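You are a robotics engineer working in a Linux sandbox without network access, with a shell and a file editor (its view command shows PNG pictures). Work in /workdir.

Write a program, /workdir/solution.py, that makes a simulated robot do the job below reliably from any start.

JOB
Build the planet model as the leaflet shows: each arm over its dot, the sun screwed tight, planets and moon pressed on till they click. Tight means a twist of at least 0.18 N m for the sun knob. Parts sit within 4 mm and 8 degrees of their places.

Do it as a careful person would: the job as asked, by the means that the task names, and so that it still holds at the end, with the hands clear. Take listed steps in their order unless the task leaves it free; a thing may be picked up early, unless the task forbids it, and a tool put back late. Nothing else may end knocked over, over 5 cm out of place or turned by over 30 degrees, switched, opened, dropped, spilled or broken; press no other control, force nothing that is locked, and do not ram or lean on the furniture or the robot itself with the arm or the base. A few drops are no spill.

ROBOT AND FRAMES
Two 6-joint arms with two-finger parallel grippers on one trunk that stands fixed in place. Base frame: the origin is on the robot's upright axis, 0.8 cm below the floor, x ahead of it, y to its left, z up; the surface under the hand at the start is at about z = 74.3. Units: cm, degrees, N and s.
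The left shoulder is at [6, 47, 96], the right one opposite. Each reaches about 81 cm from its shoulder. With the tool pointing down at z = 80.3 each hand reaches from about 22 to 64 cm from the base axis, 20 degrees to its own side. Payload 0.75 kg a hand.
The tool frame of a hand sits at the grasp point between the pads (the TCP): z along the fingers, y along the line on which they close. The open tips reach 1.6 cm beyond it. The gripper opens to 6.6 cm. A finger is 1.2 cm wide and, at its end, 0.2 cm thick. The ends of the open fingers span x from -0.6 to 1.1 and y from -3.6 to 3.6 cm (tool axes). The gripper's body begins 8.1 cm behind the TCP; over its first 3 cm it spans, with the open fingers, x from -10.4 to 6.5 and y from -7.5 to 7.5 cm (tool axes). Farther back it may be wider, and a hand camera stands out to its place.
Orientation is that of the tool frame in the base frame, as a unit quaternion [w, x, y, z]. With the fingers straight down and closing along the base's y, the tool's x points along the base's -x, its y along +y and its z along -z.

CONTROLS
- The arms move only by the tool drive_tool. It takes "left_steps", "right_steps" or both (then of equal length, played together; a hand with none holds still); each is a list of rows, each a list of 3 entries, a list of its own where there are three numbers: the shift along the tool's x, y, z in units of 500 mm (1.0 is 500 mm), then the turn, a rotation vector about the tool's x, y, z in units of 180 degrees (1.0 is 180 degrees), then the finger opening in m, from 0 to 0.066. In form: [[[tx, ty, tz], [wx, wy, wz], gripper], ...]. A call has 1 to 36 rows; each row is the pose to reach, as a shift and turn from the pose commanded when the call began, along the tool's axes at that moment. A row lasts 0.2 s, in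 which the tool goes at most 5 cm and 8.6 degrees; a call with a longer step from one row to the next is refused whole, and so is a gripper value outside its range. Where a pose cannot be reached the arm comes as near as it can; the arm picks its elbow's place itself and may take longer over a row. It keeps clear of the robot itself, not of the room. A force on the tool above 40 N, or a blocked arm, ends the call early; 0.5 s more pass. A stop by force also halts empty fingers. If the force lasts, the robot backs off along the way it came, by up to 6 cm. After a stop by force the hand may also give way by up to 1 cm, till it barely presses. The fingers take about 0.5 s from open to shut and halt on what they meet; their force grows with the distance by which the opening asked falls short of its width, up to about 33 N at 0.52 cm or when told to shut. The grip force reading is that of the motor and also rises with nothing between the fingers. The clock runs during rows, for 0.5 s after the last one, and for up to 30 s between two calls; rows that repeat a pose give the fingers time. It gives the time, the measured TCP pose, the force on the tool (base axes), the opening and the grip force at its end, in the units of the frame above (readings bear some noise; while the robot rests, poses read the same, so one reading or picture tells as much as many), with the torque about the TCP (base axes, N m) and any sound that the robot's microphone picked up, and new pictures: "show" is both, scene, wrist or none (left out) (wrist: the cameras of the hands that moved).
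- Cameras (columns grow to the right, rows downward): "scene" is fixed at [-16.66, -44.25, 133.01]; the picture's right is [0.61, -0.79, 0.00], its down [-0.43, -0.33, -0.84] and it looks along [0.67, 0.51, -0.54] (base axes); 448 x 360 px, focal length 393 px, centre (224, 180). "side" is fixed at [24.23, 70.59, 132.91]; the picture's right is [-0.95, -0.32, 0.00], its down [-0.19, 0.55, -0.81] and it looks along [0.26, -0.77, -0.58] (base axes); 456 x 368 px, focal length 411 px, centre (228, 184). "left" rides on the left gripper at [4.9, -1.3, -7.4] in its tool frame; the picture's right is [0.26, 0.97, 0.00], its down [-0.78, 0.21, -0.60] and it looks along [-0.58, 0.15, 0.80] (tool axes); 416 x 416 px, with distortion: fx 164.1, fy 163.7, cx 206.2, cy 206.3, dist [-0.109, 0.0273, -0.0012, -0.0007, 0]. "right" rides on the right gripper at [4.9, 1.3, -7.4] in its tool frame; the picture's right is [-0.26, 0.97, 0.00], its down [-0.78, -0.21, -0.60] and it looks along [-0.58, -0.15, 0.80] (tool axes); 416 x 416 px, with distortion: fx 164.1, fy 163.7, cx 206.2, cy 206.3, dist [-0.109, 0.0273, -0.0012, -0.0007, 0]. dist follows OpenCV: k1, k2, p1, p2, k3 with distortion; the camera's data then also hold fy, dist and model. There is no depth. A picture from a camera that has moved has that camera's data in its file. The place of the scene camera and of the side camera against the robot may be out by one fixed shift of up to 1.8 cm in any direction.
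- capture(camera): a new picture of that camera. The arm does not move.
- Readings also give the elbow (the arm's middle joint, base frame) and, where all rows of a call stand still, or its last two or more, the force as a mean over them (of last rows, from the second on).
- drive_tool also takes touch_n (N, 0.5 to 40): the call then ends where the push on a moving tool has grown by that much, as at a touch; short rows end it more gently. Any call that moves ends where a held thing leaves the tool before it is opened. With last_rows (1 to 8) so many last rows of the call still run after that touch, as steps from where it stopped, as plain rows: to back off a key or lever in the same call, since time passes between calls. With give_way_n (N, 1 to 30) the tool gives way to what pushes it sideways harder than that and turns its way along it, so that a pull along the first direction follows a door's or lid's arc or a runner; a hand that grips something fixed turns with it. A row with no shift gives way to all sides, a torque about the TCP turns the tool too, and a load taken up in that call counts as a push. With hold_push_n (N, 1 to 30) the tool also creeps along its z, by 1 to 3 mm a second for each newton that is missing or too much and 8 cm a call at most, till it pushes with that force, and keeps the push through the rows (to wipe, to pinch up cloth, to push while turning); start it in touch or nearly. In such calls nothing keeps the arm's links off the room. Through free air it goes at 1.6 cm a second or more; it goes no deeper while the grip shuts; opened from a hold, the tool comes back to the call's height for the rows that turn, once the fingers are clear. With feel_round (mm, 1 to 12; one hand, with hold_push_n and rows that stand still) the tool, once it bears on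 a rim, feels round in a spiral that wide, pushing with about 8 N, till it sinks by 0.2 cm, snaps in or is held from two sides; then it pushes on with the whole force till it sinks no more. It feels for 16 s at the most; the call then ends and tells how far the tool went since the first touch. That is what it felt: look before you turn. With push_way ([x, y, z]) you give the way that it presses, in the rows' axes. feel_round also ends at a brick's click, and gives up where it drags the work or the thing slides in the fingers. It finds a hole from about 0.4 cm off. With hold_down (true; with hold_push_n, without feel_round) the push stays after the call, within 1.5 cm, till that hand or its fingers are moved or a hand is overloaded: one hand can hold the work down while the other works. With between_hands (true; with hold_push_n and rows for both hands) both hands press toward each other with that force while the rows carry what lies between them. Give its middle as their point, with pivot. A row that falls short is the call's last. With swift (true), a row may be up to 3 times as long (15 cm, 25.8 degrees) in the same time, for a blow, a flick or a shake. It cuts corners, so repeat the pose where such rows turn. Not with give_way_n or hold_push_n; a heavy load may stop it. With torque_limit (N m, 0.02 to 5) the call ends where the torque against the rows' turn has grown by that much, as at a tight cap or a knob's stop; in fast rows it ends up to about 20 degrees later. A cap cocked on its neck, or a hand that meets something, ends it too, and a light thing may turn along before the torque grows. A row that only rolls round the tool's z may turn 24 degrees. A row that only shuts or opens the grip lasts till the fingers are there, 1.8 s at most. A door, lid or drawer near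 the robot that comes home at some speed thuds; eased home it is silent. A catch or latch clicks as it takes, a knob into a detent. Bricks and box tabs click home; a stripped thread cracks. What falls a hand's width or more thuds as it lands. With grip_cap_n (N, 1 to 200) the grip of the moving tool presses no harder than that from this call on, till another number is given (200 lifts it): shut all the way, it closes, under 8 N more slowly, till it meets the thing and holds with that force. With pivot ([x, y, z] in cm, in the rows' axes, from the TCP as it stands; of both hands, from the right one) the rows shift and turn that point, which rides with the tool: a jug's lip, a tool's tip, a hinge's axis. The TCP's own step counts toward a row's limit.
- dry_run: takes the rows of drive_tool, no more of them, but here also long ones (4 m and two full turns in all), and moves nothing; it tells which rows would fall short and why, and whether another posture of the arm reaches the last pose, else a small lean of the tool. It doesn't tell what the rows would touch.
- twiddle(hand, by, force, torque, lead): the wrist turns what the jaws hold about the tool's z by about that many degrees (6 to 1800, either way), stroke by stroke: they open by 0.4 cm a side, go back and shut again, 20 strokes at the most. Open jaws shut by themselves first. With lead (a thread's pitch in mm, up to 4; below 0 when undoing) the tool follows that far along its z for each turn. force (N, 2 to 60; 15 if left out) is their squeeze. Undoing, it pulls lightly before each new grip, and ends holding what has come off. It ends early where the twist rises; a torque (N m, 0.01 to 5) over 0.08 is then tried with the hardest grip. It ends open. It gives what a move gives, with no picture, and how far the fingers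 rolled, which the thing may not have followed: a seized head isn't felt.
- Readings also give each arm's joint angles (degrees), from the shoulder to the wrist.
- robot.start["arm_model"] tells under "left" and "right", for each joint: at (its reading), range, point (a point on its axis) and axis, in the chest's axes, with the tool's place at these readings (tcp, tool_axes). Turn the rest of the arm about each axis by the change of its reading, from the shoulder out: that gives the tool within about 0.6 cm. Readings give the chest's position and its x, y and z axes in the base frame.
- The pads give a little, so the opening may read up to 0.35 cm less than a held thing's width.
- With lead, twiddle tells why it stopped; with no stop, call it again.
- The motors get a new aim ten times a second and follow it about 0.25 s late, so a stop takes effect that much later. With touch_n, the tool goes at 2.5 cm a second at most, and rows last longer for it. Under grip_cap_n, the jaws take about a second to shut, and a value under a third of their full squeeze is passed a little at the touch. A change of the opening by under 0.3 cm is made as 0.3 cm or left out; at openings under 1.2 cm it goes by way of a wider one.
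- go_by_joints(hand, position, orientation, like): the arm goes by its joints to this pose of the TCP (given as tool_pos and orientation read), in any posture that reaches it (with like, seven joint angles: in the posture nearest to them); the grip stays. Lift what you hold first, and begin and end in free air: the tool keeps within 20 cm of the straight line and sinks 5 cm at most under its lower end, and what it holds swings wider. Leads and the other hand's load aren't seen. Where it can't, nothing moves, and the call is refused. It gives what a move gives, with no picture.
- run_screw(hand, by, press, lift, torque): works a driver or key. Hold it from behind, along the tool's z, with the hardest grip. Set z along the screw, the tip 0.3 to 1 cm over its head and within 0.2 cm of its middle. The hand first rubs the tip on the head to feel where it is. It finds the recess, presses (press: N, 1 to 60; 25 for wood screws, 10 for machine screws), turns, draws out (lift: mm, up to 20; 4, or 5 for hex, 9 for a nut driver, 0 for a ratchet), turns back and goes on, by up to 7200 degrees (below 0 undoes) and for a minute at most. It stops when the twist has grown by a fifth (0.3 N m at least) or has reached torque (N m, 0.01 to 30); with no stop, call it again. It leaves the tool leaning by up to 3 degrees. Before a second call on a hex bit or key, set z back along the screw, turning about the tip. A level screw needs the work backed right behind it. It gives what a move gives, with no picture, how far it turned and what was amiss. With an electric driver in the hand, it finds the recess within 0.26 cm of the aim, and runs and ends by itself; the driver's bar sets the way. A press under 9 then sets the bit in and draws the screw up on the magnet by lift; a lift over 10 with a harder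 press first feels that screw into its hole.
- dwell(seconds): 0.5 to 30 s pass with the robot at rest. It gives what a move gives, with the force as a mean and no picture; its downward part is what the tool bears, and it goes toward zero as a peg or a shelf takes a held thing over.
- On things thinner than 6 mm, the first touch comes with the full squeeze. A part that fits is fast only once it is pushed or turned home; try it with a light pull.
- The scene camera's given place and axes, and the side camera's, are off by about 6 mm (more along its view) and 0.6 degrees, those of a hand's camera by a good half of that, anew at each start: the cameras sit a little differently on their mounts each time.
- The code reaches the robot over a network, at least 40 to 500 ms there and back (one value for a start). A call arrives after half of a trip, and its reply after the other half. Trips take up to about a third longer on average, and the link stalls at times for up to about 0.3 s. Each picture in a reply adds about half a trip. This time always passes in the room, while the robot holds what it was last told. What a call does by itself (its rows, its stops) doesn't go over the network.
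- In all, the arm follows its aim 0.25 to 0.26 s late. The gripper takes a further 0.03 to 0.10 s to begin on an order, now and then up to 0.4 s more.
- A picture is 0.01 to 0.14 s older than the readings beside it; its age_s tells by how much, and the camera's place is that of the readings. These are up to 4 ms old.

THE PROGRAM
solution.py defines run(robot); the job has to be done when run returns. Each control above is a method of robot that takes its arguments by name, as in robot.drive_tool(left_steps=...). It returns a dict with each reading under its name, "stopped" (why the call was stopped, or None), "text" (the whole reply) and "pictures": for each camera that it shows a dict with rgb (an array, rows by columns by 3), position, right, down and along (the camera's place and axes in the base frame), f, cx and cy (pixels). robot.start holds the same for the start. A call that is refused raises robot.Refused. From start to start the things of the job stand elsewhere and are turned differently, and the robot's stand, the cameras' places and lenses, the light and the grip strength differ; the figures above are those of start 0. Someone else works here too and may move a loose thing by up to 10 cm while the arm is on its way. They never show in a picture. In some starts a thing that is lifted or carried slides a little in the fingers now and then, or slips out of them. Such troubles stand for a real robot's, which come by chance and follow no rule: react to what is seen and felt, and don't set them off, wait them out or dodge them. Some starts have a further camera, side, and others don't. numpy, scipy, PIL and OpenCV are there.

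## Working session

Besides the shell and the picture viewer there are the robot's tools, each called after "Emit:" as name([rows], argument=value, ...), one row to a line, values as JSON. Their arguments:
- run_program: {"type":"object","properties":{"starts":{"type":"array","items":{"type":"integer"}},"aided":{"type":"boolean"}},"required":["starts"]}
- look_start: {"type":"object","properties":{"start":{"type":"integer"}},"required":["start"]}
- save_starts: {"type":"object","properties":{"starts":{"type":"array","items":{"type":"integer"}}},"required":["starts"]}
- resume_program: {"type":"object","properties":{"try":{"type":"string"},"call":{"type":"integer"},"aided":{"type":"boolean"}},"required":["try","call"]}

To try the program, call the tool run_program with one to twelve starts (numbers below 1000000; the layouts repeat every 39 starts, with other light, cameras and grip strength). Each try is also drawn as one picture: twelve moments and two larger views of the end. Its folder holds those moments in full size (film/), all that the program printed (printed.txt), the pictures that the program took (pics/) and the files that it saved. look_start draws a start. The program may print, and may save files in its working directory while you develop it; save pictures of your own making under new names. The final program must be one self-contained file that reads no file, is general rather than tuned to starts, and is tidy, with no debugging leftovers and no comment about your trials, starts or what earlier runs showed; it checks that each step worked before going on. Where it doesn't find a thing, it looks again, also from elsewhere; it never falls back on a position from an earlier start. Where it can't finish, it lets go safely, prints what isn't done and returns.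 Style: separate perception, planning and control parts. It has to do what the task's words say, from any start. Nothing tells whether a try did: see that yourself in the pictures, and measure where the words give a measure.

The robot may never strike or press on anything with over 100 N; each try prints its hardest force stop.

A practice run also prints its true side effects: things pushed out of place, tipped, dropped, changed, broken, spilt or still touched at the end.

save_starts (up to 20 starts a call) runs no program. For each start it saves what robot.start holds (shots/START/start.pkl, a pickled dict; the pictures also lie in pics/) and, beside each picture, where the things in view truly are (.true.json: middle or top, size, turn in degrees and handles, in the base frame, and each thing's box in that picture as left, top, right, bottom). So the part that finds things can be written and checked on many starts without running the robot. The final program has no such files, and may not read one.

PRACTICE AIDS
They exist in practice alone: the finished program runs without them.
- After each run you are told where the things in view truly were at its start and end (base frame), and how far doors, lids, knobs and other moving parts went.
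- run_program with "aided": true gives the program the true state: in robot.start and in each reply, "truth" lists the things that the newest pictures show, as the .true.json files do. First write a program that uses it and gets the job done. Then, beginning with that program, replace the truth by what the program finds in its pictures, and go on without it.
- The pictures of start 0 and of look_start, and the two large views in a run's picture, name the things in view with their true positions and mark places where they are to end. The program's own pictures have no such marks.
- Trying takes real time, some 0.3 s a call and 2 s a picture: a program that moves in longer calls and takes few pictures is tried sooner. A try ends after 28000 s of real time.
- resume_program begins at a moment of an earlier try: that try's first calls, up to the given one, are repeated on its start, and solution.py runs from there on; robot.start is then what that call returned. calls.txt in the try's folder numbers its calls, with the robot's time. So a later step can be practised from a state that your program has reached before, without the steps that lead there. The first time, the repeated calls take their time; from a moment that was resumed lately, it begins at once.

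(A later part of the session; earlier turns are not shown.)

```bash
cd /workdir && ls -la . src dev && wc -l src/*.py dev/*.py && cat mk.sh pr.sh && cat src/a_head.py src/b_geom.py src/c_kit.py
```

```text
.:
total 120
drwxr-xr-x 10 agent agent  4096 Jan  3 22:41 .
drwxr-xr-x 22 root  root   4096 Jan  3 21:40 ..
drwxr-xr-x  2 agent agent  4096 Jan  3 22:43 __pycache__
drwxr-xr-x  2 agent agent  4096 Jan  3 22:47 dev
-rw-r--r--  1 agent agent    89 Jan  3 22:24 mk.sh
drwxr-xr-x  2 agent agent  4096 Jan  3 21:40 pics
-rw-r--r--  1 agent agent   127 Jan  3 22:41 pr.sh
drwxr-xr-x 21 agent agent  4096 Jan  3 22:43 runs
drwxr-xr-x 41 agent agent  4096 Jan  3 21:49 shots
-rw-r--r--  1 agent agent 67873 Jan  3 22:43 solution.py
drwxr-xr-x  2 agent agent  4096 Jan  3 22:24 src
drwxr-xr-x  3 agent agent  4096 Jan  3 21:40 start0
drwxr-xr-x  2 agent agent  4096 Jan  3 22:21 tmp
-rw-r--r--  1 agent agent  1260 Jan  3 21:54 tools.py

dev:
total 148
drwxr-xr-x  2 agent agent 4096 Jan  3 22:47 .
drwxr-xr-x 10 agent agent 4096 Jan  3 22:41 ..
-rw-r--r--  1 agent agent 1774 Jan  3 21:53 base0.py
-rw-r--r--  1 agent agent 3819 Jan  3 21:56 base1.py
-rw-r--r--  1 agent agent  435 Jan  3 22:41 ed.py
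-rw-r--r--  1 agent agent 2857 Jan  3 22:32 lib.py
-rw-r--r--  1 agent agent 2270 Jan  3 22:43 rec.py
-rw-r--r--  1 agent agent  684 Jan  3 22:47 show.py
-rw-r--r--  1 agent agent  580 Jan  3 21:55 t1.py
-rw-r--r--  1 agent agent 1212 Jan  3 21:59 t2.py
-rw-r--r--  1 agent agent  543 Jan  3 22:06 t3.py
-rw-r--r--  1 agent agent 1651 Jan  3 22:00 t4.py
-rw-r--r--  1 agent agent 2490 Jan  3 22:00 t5.py
-rw-r--r--  1 agent agent 1818 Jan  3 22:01 t6.py
-rw-r--r--  1 agent agent 2195 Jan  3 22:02 t7.py
-rw-r--r--  1 agent agent 1040 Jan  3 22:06 t8.py
-rw-r--r--  1 agent agent 2519 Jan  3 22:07 t9.py
-rw-r--r--  1 agent agent  704 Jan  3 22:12 u1.py
-rw-r--r--  1 agent agent  435 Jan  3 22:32 u10.py
-rw-r--r--  1 agent agent  843 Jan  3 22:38 u11.py
-rw-r--r--  1 agent agent  854 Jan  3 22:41 u12.py
-rw-r--r--  1 agent agent 2005 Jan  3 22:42 u13.py
-rw-r--r--  1 agent agent 1924 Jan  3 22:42 u14.py
-rw-r--r--  1 agent agent  822 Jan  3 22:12 u2.py
-rw-r--r--  1 agent agent 1070 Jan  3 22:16 u3.py
-rw-r--r--  1 agent agent  813 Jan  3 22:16 u4.py
-rw-r--r--  1 agent agent 1890 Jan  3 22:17 u5.py
-rw-r--r--  1 agent agent 1058 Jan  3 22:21 u6.py
-rw-r--r--  1 agent agent 1550 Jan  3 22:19 u7.py
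-rw-r--r--  1 agent agent  656 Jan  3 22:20 u8.py
-rw-r--r--  1 agent agent  771 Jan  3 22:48 u9.py
-rw-r--r--  1 agent agent 4447 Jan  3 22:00 v0.py
-rw-r--r--  1 agent agent 2626 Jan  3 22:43 x_arm.py
-rw-r--r--  1 agent agent 1361 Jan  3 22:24 x_close.py
-rw-r--r--  1 agent agent  986 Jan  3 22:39 x_fine.py
-rw-r--r--  1 agent agent 1402 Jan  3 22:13 x_survey.py

src:
total 88
drwxr-xr-x  2 agent agent  4096 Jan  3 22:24 .
drwxr-xr-x 10 agent agent  4096 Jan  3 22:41 ..
-rw-r--r--  1 agent agent   869 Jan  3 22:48 a_head.py
-rw-r--r--  1 agent agent  5000 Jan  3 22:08 b_geom.py
-rw-r--r--  1 agent agent  7222 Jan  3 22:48 c_kit.py
-rw-r--r--  1 agent agent 16951 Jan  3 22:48 d_view.py
-rw-r--r--  1 agent agent 11277 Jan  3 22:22 e_find.py
-rw-r--r--  1 agent agent 15463 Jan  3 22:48 f_plan.py
-rw-r--r--  1 agent agent  6519 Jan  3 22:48 g_hand.py
-rw-r--r--  1 agent agent  3916 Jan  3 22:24 h_watch.py
    27 src/a_head.py
   132 src/b_geom.py
   155 src/c_kit.py
   339 src/d_view.py
   209 src/e_find.py
   286 src/f_plan.py
   128 src/g_hand.py
    74 src/h_watch.py
    29 dev/base0.py
    67 dev/base1.py
     9 dev/ed.py
    50 dev/lib.py
    44 dev/rec.py
    11 dev/show.py
    13 dev/t1.py
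    23 dev/t2.py
    11 dev/t3.py
    27 dev/t4.py
    36 dev/t5.py
    28 dev/t6.py
    35 dev/t7.py
    17 dev/t8.py
    43 dev/t9.py
    14 dev/u1.py
     9 dev/u10.py
    15 dev/u11.py
    10 dev/u12.py
    27 dev/u13.py
    22 dev/u14.py
    16 dev/u2.py
    19 dev/u3.py
    15 dev/u4.py
    29 dev/u5.py
    13 dev/u6.py
    19 dev/u7.py
    10 dev/u8.py
    17 dev/u9.py
    74 dev/v0.py
    41 dev/x_arm.py
    21 dev/x_close.py
    20 dev/x_fine.py
    19 dev/x_survey.py
  2203 total
cd /workdir; cat src/*.py $1 dev/rec.py > solution.py; python3 -m py_compile solution.py
cd /workdir; n=$(ls runs | tail -1 | cut -c1-3); for d in runs/${n}_*$1; do echo "== $d"; grep -v '^\s*$' $d/printed.txt; done
"""Build the planet model: six arms on the hexagonal post, the collar, the sun and the balls.

The joint readings are only roughly true, so every hand picture is located against the
grid of the cutting mat and the rings of the dial, and these fixes calibrate the arms as
the work goes on. Poses are 4 x 4 matrices in the mat's frame (z = 0 on its top); units
are cm, degrees and N.

The file has five parts: the kit, geometry, perception, planning and control.
"""
from collections import namedtuple
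from functools import lru_cache
from itertools import product

import cv2
import numpy as np
from scipy import ndimage
from scipy.spatial.distance import cdist
from scipy.spatial.transform import Rotation



class Setback(Exception):
    """A step did not work; it may be tried again."""


class Blocked(Setback):
    """There is no plan for a part as things stand."""

# ======================================================================================
# Geometry
# ======================================================================================

X, Y, Z = np.eye(3)


def turn(vector):
    """The rotation matrix of a rotation vector in degrees."""
    return cv2.Rodrigues(np.radians(np.asarray(vector, float)))[0]


def turn_vector(matrix):
    return np.degrees(Rotation.from_matrix(matrix).as_rotvec())


def pose(position=(0, 0, 0), rotation=np.eye(3)):
    result = np.eye(4)
    result[:3, :3], result[:3, 3] = rotation, position
    return result


def inverse(frame):
    return pose(-frame[:3, 3] @ frame[:3, :3], frame[:3, :3].T)


def apply(frame, points):
    return np.asarray(points, float) @ frame[:3, :3].T + frame[:3, 3]


def shifted(frame, shift):
    return pose(frame[:3, 3] + shift, frame[:3, :3])


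def nudged(frame, step):
    """The frame after a shift and a turn about its own origin, both in the outer axes."""
    return pose(frame[:3, 3] + step[:3], turn(step[3:6]) @ frame[:3, :3])


def difference(goal, frame):
    """The step that nudges frame onto goal."""
    return np.r_[goal[:3, 3] - frame[:3, 3], turn_vector(goal[:3, :3] @ frame[:3, :3].T)]


def length(vectors):
    return np.linalg.norm(vectors, axis=-1)


def unit(vectors):
    return vectors / np.maximum(length(vectors), 1e-9)[..., None]


def wrap(value, period=360.0):
    return (value + period / 2) % period - period / 2


def bearing(vector):
    return np.degrees(np.arctan2(vector[1], vector[0]))


def spoke(angles):
    """Level unit vectors at these bearings."""
    angles = np.radians(angles)
    return np.stack([np.cos(angles), np.sin(angles), np.zeros_like(angles)], -1)


def robust_weights(errors, scale):
    return 1 / (1 + (errors / scale) ** 2) ** 2


class Linkage:
    """The nominal kinematics of one arm; joints are signed like those of the right arm."""

    def __init__(self, model, chest):
        moving = [0, 1, 3, 4, 5, 6]
        points, at = np.array(model["point"]), model["at"]
        mirror = np.sign(model["axis"][0][2])
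        self.signs = np.array([mirror, 1, 1, mirror, 1, mirror])
        self.limits = np.sort(np.array(model["range"])[moving] * self.signs[:, None])
        self.shoulder = points[1] + chest
        self.upper = length(points[3] - points[1])
        self.fore = length(points[5] - points[3])
        self.tool = length(model["tcp"] - points[5])
        self.crook = np.degrees(np.arccos(unit(points[3] - points[1])[2])) - at[1]

    def chain(self, joints):
        """Shoulder, elbow and wrist, the six joint axes, and the tool's pose."""
        waist = turn(Z * joints[0])
        forearm = waist @ turn(Y * (joints[1] + joints[2]))
        elbow = self.shoulder + waist @ turn(Y * (joints[1] + self.crook))[:, 2] * self.upper
        wrist = elbow + forearm[:, 2] * self.fore
        rolled = forearm @ turn(Z * joints[3])
        tool = rolled @ turn(Y * joints[4]) @ turn(Z * joints[5])
        pivots = np.array([self.shoulder, self.shoulder, elbow, wrist, wrist, wrist])
        axes = np.array([Z, waist[:, 1], waist[:, 1], forearm[:, 2], rolled[:, 1], tool[:, 2]])
        return pivots, axes, pose(wrist + tool[:, 2] * self.tool, tool)

    def forward(self, joints):
        return self.chain(joints)[2]

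    def solve(self, tool):
        """The joints with the elbow up and the wrist bent down; None if out of reach."""
        wrist = tool[:3, 3] - tool[:3, 2] * self.tool - self.shoulder
        cosine = (wrist @ wrist - self.upper ** 2 - self.fore ** 2) / (2 * self.upper * self.fore)
        if abs(cosine) > 1:
            return None
        bend = np.arccos(cosine)
        lift = (np.arctan2(length(wrist[:2]), wrist[2])
                - np.arctan2(self.fore * np.sin(bend), self.upper + self.fore * cosine))
        rest = (turn(Z * bearing(wrist)) @ turn(Y * np.degrees(lift + bend))).T @ tool[:3, :3]
        return np.array([bearing(wrist), np.degrees(lift) - self.crook,
                         np.degrees(bend) + self.crook, bearing(rest[:, 2]),
                         np.degrees(np.arccos(np.clip(rest[2, 2], -1, 1))),
                         bearing(rest[2] * [-1, 1, 0])])

    def torques(self, joints, force):
        """The joint torques (N m) with which the tool exerts a force."""
        pivots, axes, tool = self.chain(joints)
        return (np.cross(tool[:3, 3] - pivots, force) * axes).sum(1) / 100

    def weight(self, joints):
        """Roughly the torques (N m) that the arm's own weight puts on the joints."""
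        pivots, axes, tool = self.chain(joints)
        loads = ((0.3 * pivots[1] + 0.7 * pivots[2], 2), (0.4 * pivots[2] + 0.6 * pivots[3], 3),
                 (apply(tool, [-1.5, 0, -11]), 6))
        total = np.zeros(6)
        for centre, carried_by in loads:
            lever = centre - pivots
            total[:carried_by] += (lever[:, 0] * axes[:, 1] - lever[:, 1] * axes[:, 0])[:carried_by]
        return 0.077 * total



# ======================================================================================
# The kit
# ======================================================================================

GRID_PITCH, MAT_THICKNESS, MAT_COLOUR = 2.0, 0.8, np.array([74, 128, 92])
DIAL_RADIUS, DIAL_TOP = 12.8, 1.62
RING_RADII = np.array([11.4, 9.825, 8.25, 6.675, 5.1, 3.725])
POST_FOOT, POST_SHOULDER, POST_TOP = 2.62, 10.4, 12.7
HUB_FLAT, HUB_HOLE, HUB_HEIGHT, HUB_COLOUR = 1.3, 0.52, 1.3, (140, 100, 28)
ROD_RADIUS, BRANCH_DROP, CUP_RADIUS, CUP_TOP, PIN_LENGTH = 0.15, 2.2, 0.45, 11.94, 0.7
SOCKET_RADIUS, COLLAR_HEIGHT, RING_RADIUS = 0.5, 1.2, 2.2
LEAFLET_WIDTH, LEAFLET_RISE = 42.0, np.array([15.0, 0, 26.0])

# From the bottom up: the bearing of the arm's dot, and how far out its pins stand.
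ARMS = {"saturn": (180, [11.6]), "jupiter": (0, [10.0]), "mars": (120, [8.4]),
        "earth": (300, [6.8, 9.8]), "venus": (60, [5.2]), "mercury": (240, [3.8])}
# In the leaflet's order: the radius, the height of the middle and the colour.
BALLS = {"sun": (2.1, 2.2, (242, 188, 40)),
         "venus": (0.95, 1.33, (240, 217, 88)), "mercury": (0.8, 1.1, (160, 154, 142)),
         "mars": (0.9, 1.22, (192, 68, 43)), "moon": (0.7, 0.93, (245, 240, 227)),
         "earth": (1.0, 1.4, (63, 125, 187)),
         "saturn": (1.3, 1.6, (239, 226, 164)), "jupiter": (1.6, 1.9, (238, 181, 105))}


def line(start, end, radius=0.0, pitch=0.3):
    """Samples of a sharp edge, or of both flanks of a rod: point, direction, signed radius."""
    start, end = np.array(start, float), np.array(end, float)
    count = int(length(end - start) / pitch) + 1
    return [np.r_[start + (end - start) * (k + 0.5) / count, unit(end - start), flank]
            for k in range(count) for flank in {radius, -radius}]


def circle(centre, radius, count=24):
    return [np.r_[centre + radius * spoke(angle), spoke(angle + 90), 0]
            for angle in np.arange(count) * 360 / count]


def hexagon(height, flat):
    corners = Z * height + spoke(np.arange(30, 391, 60.0)) * flat / np.cos(np.pi / 6)
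    return [sample for a, b in zip(corners, corners[1:]) for sample in line(a, b)]


def beads(start, end, radius):
    """Spheres (centre, radius) that fill a rod."""
    count = int(length(np.subtract(end, start)) / max(radius, 0.5)) + 2
    return [np.r_[point, radius] for point in np.linspace(start, end, count)]


def wreath(centre, radius, thickness, count=12):
    return [np.r_[centre + radius * spoke(angle), thickness] for angle in np.arange(count) * 360 / count]


class Thing:
    """A rigid thing: its edges and the spheres that fill it, in its own frame, and its pose.

    radius is half the width at which it is gripped, and foot the height of its origin
    when it stands; a round thing is a sphere of that radius.
    """

    def __init__(self, name, kind, edges, body, radius=0.0, foot=0.0, colour=None):
        self.name, self.kind, self.radius, self.foot, self.colour = name, kind, radius, foot, colour
        self.edges, self.body = np.reshape(edges, (-1, 7)), np.array(body)
        self.round = kind in ("ball", "knob")
        self.span = 2 * (RING_RADIUS if str(self) == "saturn ball" else radius)
        self.depth = 0.9
        self.pose, self.fitted = None, False

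    def __str__(self):
        return f"{self.name} {self.kind}"

    def spheres(self, frame=None):
        return np.c_[apply(self.pose if frame is None else frame, self.body[:, :3]), self.body[:, 3]]

    def rest_height(self, frame):
        """How high its origin is when it rests on level ground, turned like frame."""
        return max(self.foot * frame[2, 2], self.radius if self.round else self.foot)

    def outline(self, eye):
        """Points and directions of the edges as they are seen from a point of its frame."""
        points, directions = self.edges[:, :3], self.edges[:, 3:6]
        points = points + self.edges[:, 6:] * unit(np.cross(directions, points - eye))
        if not self.round:
            return points, directions
        sights = unit(eye - points)
        seen = (length(np.cross(points, sights)) > self.radius) | ((points * sights).sum(1) > 0)
        sine, axis = self.radius / length(eye), unit(eye)
        side = unit(np.cross(axis, X))
        outward = spoke(np.arange(0, 360, 10.0))[:, :2] @ [side, np.cross(axis, side)]
        rim = self.radius * (axis * sine + outward * np.sqrt(max(1 - sine ** 2, 0)))
        return np.r_[rim, points[seen]], np.r_[np.cross(axis, outward), directions[seen]]


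def hub_height(name):
    """The height of the middle of an arm's hub in the finished model."""
    return POST_FOOT + (list(ARMS).index(name) + 0.5) * HUB_HEIGHT


def make_hub():
    return Thing("bare", "hub", hexagon(HUB_HEIGHT / 2, HUB_FLAT) + hexagon(HUB_HEIGHT / 2, HUB_HOLE),
                 wreath(0, 0.8, 0.65, 6), HUB_FLAT, HUB_HEIGHT / 2, HUB_COLOUR)


def make_arm(name):
    reaches, cup = ARMS[name][1], CUP_TOP - hub_height(name)
    rods = [([1.6, 0, 0], [reaches[0], 0, 0]), ([reaches[0], 0, 0], [reaches[0], 0, cup - 0.6])]
    for reach in reaches[1:]:
        rods += [([reaches[0], 0, cup - BRANCH_DROP], [reach, 0, cup - BRANCH_DROP]),
                 ([reach, 0, cup - BRANCH_DROP], [reach, 0, cup - 0.6])]
    edges, body = list(make_hub().edges), list(make_hub().body)
    for start, end in rods:
        edges += line(start, end, ROD_RADIUS)
        body += beads(start, end, 0.25)
    for reach in reaches:
        edges += circle(np.array([reach, 0, cup]), CUP_RADIUS, 12)
        body += [[reach, 0, cup, PIN_LENGTH]]
    return Thing(name, "arm", edges, body, HUB_FLAT, HUB_HEIGHT / 2, HUB_COLOUR)


def make_ball(name):
    radius, foot, colour = BALLS[name]
    edges, body = [], [[0, 0, 0, radius], [0, 0, SOCKET_RADIUS - foot, SOCKET_RADIUS]]
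    if name == "saturn":
        edges, body = circle(0 * Z, RING_RADIUS, 48), body + wreath(0, 1.9, 0.3, 20)
    return Thing(name, "knob" if name == "sun" else "ball", edges, body, radius, foot, colour)


def make_collar():
    edges = circle(0.6 * Z, 1.2) + circle(-0.6 * Z, 1.2) + circle(0.6 * Z, 0.6) + line(-0.6 * Z, 0.6 * Z, 1.2)
    return Thing("spacer", "collar", edges, wreath(0, 0.6, 0.6, 6), 1.2, 0.6, (48, 45, 42))


def make_dial():
    body = beads(POST_FOOT * Z, (POST_TOP - 0.6) * Z, 0.6) + wreath(DIAL_TOP * Z, 1.0, 1.0, 6)
    for radius in np.arange(DIAL_RADIUS - 1.3, 2, -1.8):
        body += wreath(0.3 * Z, radius, 1.6, int(3.5 * radius))
    return Thing("star", "dial", [], body)


def make_leaflet():
    left, right = Y * LEAFLET_WIDTH / 2, -Y * LEAFLET_WIDTH / 2
    edges = line(left, right, pitch=1.0)
    for corner in (left, right):
        edges += line(corner, corner + LEAFLET_RISE, pitch=1.0)
    body, behind = [], np.cross(Y, unit(LEAFLET_RISE))
    for share in np.linspace(0.04, 0.96, 13):
        row = share * LEAFLET_RISE + 1.3 * behind
        body += [np.r_[point, 1.8] for point in np.linspace(row + left - Y, row + right + Y, 18)]
    return Thing("standing", "leaflet", edges, body)


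def make_parts():
    """The loose parts in the order in which the leaflet has them fitted."""
    return [make_arm(name) for name in ARMS] + [make_collar()] + [make_ball(name) for name in BALLS]
```

```bash
cd /workdir && cat src/d_view.py
```

```text
# ======================================================================================
# Perception: where the hand is
# ======================================================================================

# Cross-sections of a finger: z, least and greatest x, inner and outer y beyond the opening.
FINGER = np.array([[-8.1, -2.4, 2.4, 0.7, 3.0],
                   [-6.0, -2.6, 2.8, 0.7, 3.0],
                   [-5.2, -2.55, 2.8, 0.66, 3.0],
                   [-4.0, -2.11, 1.98, 0.54, 2.66],
                   [1.6, -0.1, 0.84, -0.01, 0.24]])


def finger_section(z):
    return [np.interp(z, FINGER[:, 0], column) for column in FINGER.T[1:]]


def finger_corners(z, width, side):
    """The four corners of a finger's cross-section, in the tool's frame."""
    near, far, inner, outer = finger_section(z)
    return np.array([[x, side * (y + width / 2), z] for x in (near, far) for y in (inner, outer)])


def tone(rgb):
    """Colours as brightness, redness and blueness, scaled so that distances are telling."""
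    mixture = np.array([[0.33, 1.4, 0], [0.34, -1.4, -1.1], [0.33, 0, 1.1]])
    return (np.log(np.asarray(rgb) + 20.0) @ mixture).astype(np.float32)


class View:
    """A picture, its lens and the pose of its camera."""

    def __init__(self, picture):
        self.rgb = np.asarray(picture["rgb"], np.float32)
        self.focal = np.array([picture["f"], picture.get("fy", picture["f"])])
        self.centre = np.array([picture["cx"], picture["cy"]]) - 0.35
        self.distortion = np.array(picture.get("dist", np.zeros(5)), float)
        axes = np.array([picture["right"], picture["down"], picture["along"]]).T
        self.pose = pose(picture["position"], Rotation.from_matrix(axes).as_matrix())
        self.clear, self.located = np.ones(self.rgb.shape[:2], np.uint8), False
        mat = self.rgb[mat_mask(self.rgb)]
        self.tones = tone(self.rgb * (MAT_COLOUR / np.median(mat, 0) if len(mat) > 500 else 1))

    @property
    def position(self):
        return self.pose[:3, 3]

    def project(self, points):
        local = apply(inverse(self.pose), points)
        x, y = np.moveaxis(np.clip(local[..., :2] / np.maximum(local[..., 2:], 1e-3), -4, 4), -1, 0)
        k1, k2, p1, p2, k3 = self.distortion
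        r = x * x + y * y
        gain = 1 + r * (k1 + r * (k2 + r * k3))
        bent = np.stack([x * gain + 2 * p1 * x * y + p2 * (r + 2 * x * x),
                         y * gain + 2 * p2 * x * y + p1 * (r + 2 * y * y)], -1)
        return bent * self.focal + self.centre

    def rays(self, pixels):
        """The sight lines of pixels (n x 2), in the camera's axes."""
        if not len(pixels):
            return np.zeros((0, 3))
        flat = cv2.undistortPointsIter(((pixels - self.centre) / self.focal)[:, None], np.eye(3),
                                       self.distortion, None, None, (cv2.TERM_CRITERIA_COUNT, 20, 0))
        return np.c_[flat[:, 0], np.ones(len(flat))]

    def on_level(self, rays, height):
        """Where sight lines meet a level plane."""
        ways = rays @ self.pose[:3, :3].T
        return self.position + ways * (height - self.position[2]) / np.minimum(ways[..., 2:], -1e-3)

    def sample(self, pixels, image=None):
        image = self.rgb if image is None else image
        pixels = np.asarray(pixels, np.float32)
        count = pixels.size // 2
        table = np.resize(pixels, (count // 1024 + 1, 1024, 2))
        values = cv2.remap(image, table, None, cv2.INTER_LINEAR)
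        return values.reshape(-1, *image.shape[2:])[:count].reshape(pixels.shape[:-1] + image.shape[2:])

    def shows(self, pixels):
        """Whether pixels lie in the picture and are not covered by the gripper."""
        return self.sample(pixels, self.clear) > 0

    def mask(self, corners):
        cv2.fillConvexPoly(self.clear, cv2.convexHull(np.round(self.project(corners)).astype(np.int32)), 0)

    def mask_gripper(self, tool, width):
        levels, self.clear = np.arange(-8.1, 1.7, 0.485), np.ones_like(self.clear)
        for side, (low, high) in product((-1, 1), zip(levels, levels[1:])):
            self.mask(apply(tool, np.r_[finger_corners(low, width, side), finger_corners(high, width, side)]))
        self.clear[int(self.project(apply(tool, [-2.6, 0, -6.5]))[1]):] = 0
        self.clear = cv2.erode(self.clear, np.ones((3, 3)), borderValue=0)


def fit_mount(view, width):
    """The camera's pose on the gripper, from the long edges of the two fingers.

    view shows the mean of several pictures, and its pose is the nominal one in the
    tool's frame.
    """
    edges = []
    for side in (-1, 1):
        for corner, top, way in ((0, -4.7, -1), (3, -2.3, 1)):
            edges += [[finger_corners(z + 0.05 * k * side * way, width, side)[corner] for k in (0, 1)]
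                      for z in np.linspace(top, 1.2, 14)]
    edges = np.array(edges)
    grey = np.log(view.rgb.mean(-1) + 60)

    def contrast(shifts, blur):
        pixels = view.project(edges - shifts[:, None, None])
        across = unit(pixels[:, :, 1] - pixels[:, :, 0])[..., ::-1] * [blur, -blur]
        image = cv2.GaussianBlur(grey, (0, 0), blur)
        steps = view.sample(pixels[:, :, 0] - across, image) - view.sample(pixels[:, :, 0] + across, image)
        return np.tanh(steps / 0.3).mean(1)

    shift = np.zeros(3)
    for step, count, blur in ((0.15, 9, 3.0), (0.05, 4, 1.5), (0.015, 4, 1.0)):
        shifts = shift + step * np.array(list(product(range(-count, count + 1), repeat=3)))
        shift = shifts[contrast(shifts, blur).argmax()]
    return shifted(view.pose, shift)


def mat_mask(rgb):
    red, green, blue = np.moveaxis(cv2.GaussianBlur(rgb, (0, 0), 0.8) + 4, -1, 0)
    return (green > 1.2 * red) & (green > 1.1 * blue) & (blue > 0.42 * green) & (green > 25)


def dial_mask(rgb):
    red, green, blue = np.moveaxis(cv2.medianBlur(rgb, 5) + 4, -1, 0)
    return (blue > 1.25 * red) & (blue > 1.3 * green) & (blue > 35)


def printed_lines(view, ground, margin, strength):
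    """Points of thin bright lines on a ground: sight lines through each point, through a
    pixel along its line and through a pixel across it (3 x n x 3)."""
    ground = cv2.morphologyEx(ground.astype(np.uint8), cv2.MORPH_CLOSE, np.ones((5, 5)))
    ground = cv2.erode(ground, np.ones((margin, margin))) > 0
    grey = np.log(view.rgb.sum(-1) + 20)
    dx, dy, xx, xy, yy = (ndimage.gaussian_filter(grey, 1.1, order=order)
                          for order in ((0, 1), (1, 0), (0, 2), (1, 1), (2, 0)))
    spread = np.hypot((xx - yy) / 2, xy)
    across, along = (xx + yy) / 2 - spread, (xx + yy) / 2 + spread
    weight = np.maximum(-across, 0) * ground
    angle = 0.5 * np.arctan2(cv2.GaussianBlur(-2 * xy * weight, (0, 0), 2),
                             cv2.GaussianBlur((yy - xx) * weight, (0, 0), 2))
    nx, ny = np.cos(angle), np.sin(angle)
    bend = xx * nx * nx + 2 * xy * nx * ny + yy * ny * ny
    offset = -(dx * nx + dy * ny) / np.minimum(bend, -1e-6)
    found = (ground & (bend < -strength) & (np.abs(along) < -0.5 * across)
             & (np.abs(offset) * np.maximum(np.abs(nx), np.abs(ny)) < 0.55))
    found &= bend <= np.sort(bend[found])[:4000].max(initial=-np.inf)
    normals = np.stack([nx[found], ny[found]], -1)
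    pixels = np.argwhere(found)[:, ::-1] + normals * offset[found][:, None]
    rays = np.array([view.rays(pixels + step) for step in (0, normals[:, ::-1] * [1, -1], normals)])
    return rays[:, unit(rays[0]) @ view.pose[2, :3] < -0.3]


def convergence(ways, direction):
    """How sharply sight lines gather on straight lines that run in a direction."""
    side = unit(np.cross(Z, direction))
    angles = np.degrees(np.arctan2(ways @ side, ways @ np.cross(side, direction)))
    counts = np.bincount(((angles + 180) * 4).astype(int)).astype(float)
    return np.square(ndimage.gaussian_filter1d(counts, 1.5, order=1)).sum()


def acquire_grid(view, lines):
    """Correct a rough camera pose by the grid, up to a shift by whole cells."""
    rotation = view.pose[:3, :3]
    runs = np.abs((np.cross(lines[0], lines[1]) @ rotation.T)[:, :2]).argmin(1)
    for swings in (np.arange(-14, 14.1), np.arange(-2, 2.1, 0.25)):
        scores = []
        for axis in (0, 1):
            ways = lines[0, runs == axis] @ rotation.T
            scores.append([[convergence(ways, turn(Z * yaw + np.eye(3)[1 - axis] * tip)[:, axis])
                            for tip in swings] for yaw in swings])
        yaw = np.max(scores, 2).sum(0).argmax()
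        about_y, about_x = np.argmax(scores, 2)[:, yaw]
        rotation = turn(-swings[[about_x, about_y, yaw]]) @ rotation
    heights = np.maximum(view.position[2] + np.linspace(-4, 4, 240), 0.7 * view.position[2])
    waves = []
    for axis in (0, 1):
        crossing = lines[0, runs != axis] @ rotation.T
        reach = np.outer(heights, crossing[:, axis] / -crossing[:, 2])
        waves.append(np.exp(2j * np.pi * reach / GRID_PITCH).sum(1))
    best = np.abs(waves).sum(0).argmax()
    phase = -np.angle(waves)[:, best] * GRID_PITCH / (2 * np.pi)
    place = view.position[:2] + wrap(phase - view.position[:2], GRID_PITCH)
    view.pose = pose(np.r_[place, heights[best]], rotation)


def vote_dial_centre(view, rings):
    """The common centre of the dial's rings, or None."""
    points, along, _ = view.on_level(rings, DIAL_TOP)
    inward = np.cross(unit(along - points), Z)
    votes = (points + inward * np.r_[RING_RADII, -RING_RADII][:, None, None]).reshape(-1, 3)
    bins = [middle + np.arange(-50, 50, 0.2) for middle in view.position[:2]]
    count = cv2.GaussianBlur(np.histogram2d(votes[:, 0], votes[:, 1], bins)[0], (0, 0), 1.5)
    row, column = np.unravel_index(count.argmax(), count.shape)
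    return np.array([bins[0][row], bins[1][column]]) + 0.1 if count.max() > 5 else None


def line_errors(view, lines, centre=None):
    """How many pixels line points miss the grid by, or the rings about centre; also the
    slopes of that against the camera's pose (6) and the centre (2)."""
    points, along, across = view.on_level(lines, 0.0 if centre is None else DIAL_TOP)
    if centre is None:
        normals = np.eye(3)[np.abs(along - points)[:, :2].argmin(1)]
        misses = wrap((points * normals).sum(1), GRID_PITCH)
    else:
        radial = points - np.r_[centre, DIAL_TOP]
        normals, radii = unit(radial), length(radial)
        misses = radii - RING_RADII[np.abs(radii[:, None] - RING_RADII).argmin(1)]
    pixel = np.maximum(np.abs(((across - points) * normals).sum(1)), 0.06)
    sights = points - view.position
    slopes = normals - np.outer((normals * sights).sum(1) / sights[:, 2], Z)
    slopes = np.c_[slopes, np.radians(np.cross(sights, slopes)), -normals[:, :2] * (centre is not None)]
    usable = (np.abs((unit(along - points) * normals).sum(1)) < 0.25) & (pixel < 0.35)
    return (misses / pixel)[usable], (slopes / pixel[:, None])[usable]


def refine_on_lines(view, spread, grid, rings, centre):
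    """Fit the camera's pose, known to the covariance spread, and the dial's centre.

    Gives the centre, the picture's information on the pose, and how many more points lie
    on the grid, and on the rings, than just beside them.
    """
    guess, prior = view.pose, np.eye(8)
    prior[:6, :6] = np.linalg.inv(spread)
    for scale in (6, 5, 4, 4, 3, 2, 1.5, 1, 1, 0.8):
        sets = line_errors(view, grid), line_errors(view, rings, centre)
        information, pull = np.zeros((8, 8)), prior @ np.r_[difference(view.pose, guess), 0, 0]
        for (errors, slopes), trust in zip(sets, (0.15, 0.6)):
            weighted = slopes.T * robust_weights(errors, scale) * trust
            information += weighted @ slopes
            pull += weighted @ errors
        step = -np.linalg.solve(information + prior, pull)
        view.pose, centre = nudged(view.pose, step), centre + step[6:]
    shared = information[:6, 6:] @ np.linalg.solve(information[6:, 6:] + np.eye(2), information[6:, :6])
    hits = [np.histogram(np.abs(errors), [0, 0.8, 1.6, 5])[0] @ [1, 0, -1] for errors, _ in sets]
    return centre, information[:6, :6] - shared, hits


Fix = namedtuple("Fix", "information centre")


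def locate(view, spread, centre):
    """Set view.pose from the printed lines; centre is where the dial was last seen.

    Gives a Fix, whose centre is None if the dial is not in view, or None on failure.
    """
    grid = printed_lines(view, mat_mask(view.rgb), 7, 0.006)
    rings = printed_lines(view, dial_mask(view.rgb), 3, 0.03)
    guess, unsure = view.pose, np.trace(spread[:2, :2]) > 0.3 ** 2
    for afresh in (True,) if unsure or centre is None else (False, True):
        view.pose, start = guess, centre
        if afresh and grid.shape[1] > 400:
            acquire_grid(view, grid)
        voted = vote_dial_centre(view, rings)
        if voted is not None and unsure and centre is not None:
            cells = np.round((centre - voted) / GRID_PITCH) * GRID_PITCH
            view.pose, start = shifted(view.pose, np.r_[cells, 0]), voted + cells
        elif voted is not None and (centre is None or length(voted - centre) > 0.4):
            start = voted
        elif unsure or centre is None:
            break
        found, information, (on_grid, on_rings) = refine_on_lines(view, 4 * spread, grid, rings, start)
        dial_seen = on_rings > max(250, 0.3 * rings.shape[1])
        if on_grid > max(200 if afresh else 70, 0.15 * grid.shape[1]) or (dial_seen and grid.shape[1] < 600):
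            return Fix(information, found if dial_seen else None)
    view.pose = guess
    return None


class Calibration:
    """A Kalman filter for how joint readings map to the gripper's true pose on the mat.

    The state: the robot's place (6), the joints' offsets (6), their sag under weight (6),
    their scale errors (6) and the seat of the gripper on the wrist (6).
    """

    PRIOR = np.r_[[3, 3, 2, 0.3, 0.3, 8], [1, 1.5, 1.5, 3, 3, 4], [0, 0.15, 0.3, 0.4, 0.4, 0],
                  [0.008] * 6, [0.6] * 3, [0.4] * 3]
    DRIFT = np.r_[[0.05] * 3, [0] * 3, [0.04] * 3, [0.12] * 3, [0] * 18]
    NOISE = np.r_[[0.015] * 3, [0.04] * 3]

    def __init__(self, linkage, stand):
        self.linkage, self.stand = linkage, stand
        self.state, self.covariance = np.zeros(30), np.diag(self.PRIOR ** 2)
        self.last_joints = None

    def base(self):
        """The pose of the robot's base frame."""
        return nudged(self.stand, self.state[:6])

    def joint_errors(self, joints, state, weight=None):
        weight = self.linkage.weight(joints) if weight is None else weight
        return state[6:12] + state[12:18] * weight + state[18:24] * joints

    def tool(self, joints, state=None, weight=None):
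        state = self.state if state is None else state
        wrist = self.linkage.forward(joints + self.joint_errors(joints, state, weight))
        return nudged(self.stand, state[:6]) @ wrist @ nudged(pose(), state[24:])

    def joints(self, tool):
        """The readings at which the gripper truly has this pose, or None."""
        true = self.linkage.solve(inverse(self.base()) @ tool @ inverse(nudged(pose(), self.state[24:])))
        if true is None:
            return None
        weight = self.linkage.weight(true - self.state[6:12])
        return (true - self.state[6:12] - self.state[12:18] * weight) / (1 + self.state[18:24])

    def slopes(self, joints, mount, state):
        weight = self.linkage.weight(joints)
        camera = self.tool(joints, state, weight) @ mount
        return camera, np.array([difference(self.tool(joints, state + 1e-4 * step, weight) @ mount, camera)
                                 for step in np.eye(30)]).T / 1e-4

    def predict(self, joints, mount):
        """The camera's likely pose and the covariance of that."""
        if self.last_joints is not None:
            travel = min(np.abs(joints - self.last_joints).sum() / 60, 1.0)
            self.covariance = self.covariance + np.diag(self.DRIFT ** 2) * (0.15 + travel)
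        self.last_joints = joints
        camera, slopes = self.slopes(joints, mount, self.state)
        return camera, slopes @ self.covariance @ slopes.T

    def correct(self, joints, mount, seen, information):
        noise = np.linalg.inv(information + 1e-3 * np.eye(6)) + np.diag(self.NOISE ** 2)
        state = self.state
        for _ in range(3):
            camera, slopes = self.slopes(joints, mount, state)
            gain = self.covariance @ slopes.T @ np.linalg.inv(slopes @ self.covariance @ slopes.T + noise)
            state = self.state + gain @ (difference(seen, camera) + slopes @ (state - self.state))
        self.state, self.covariance = state, self.covariance - gain @ slopes @ self.covariance

    def reseat(self, old_mount, new_mount):
        """Keep the camera's pose as it is while its place on the gripper is revised."""
        seat = nudged(pose(), self.state[24:]) @ old_mount @ inverse(new_mount)
        self.state[24:] = difference(seat, pose())
```

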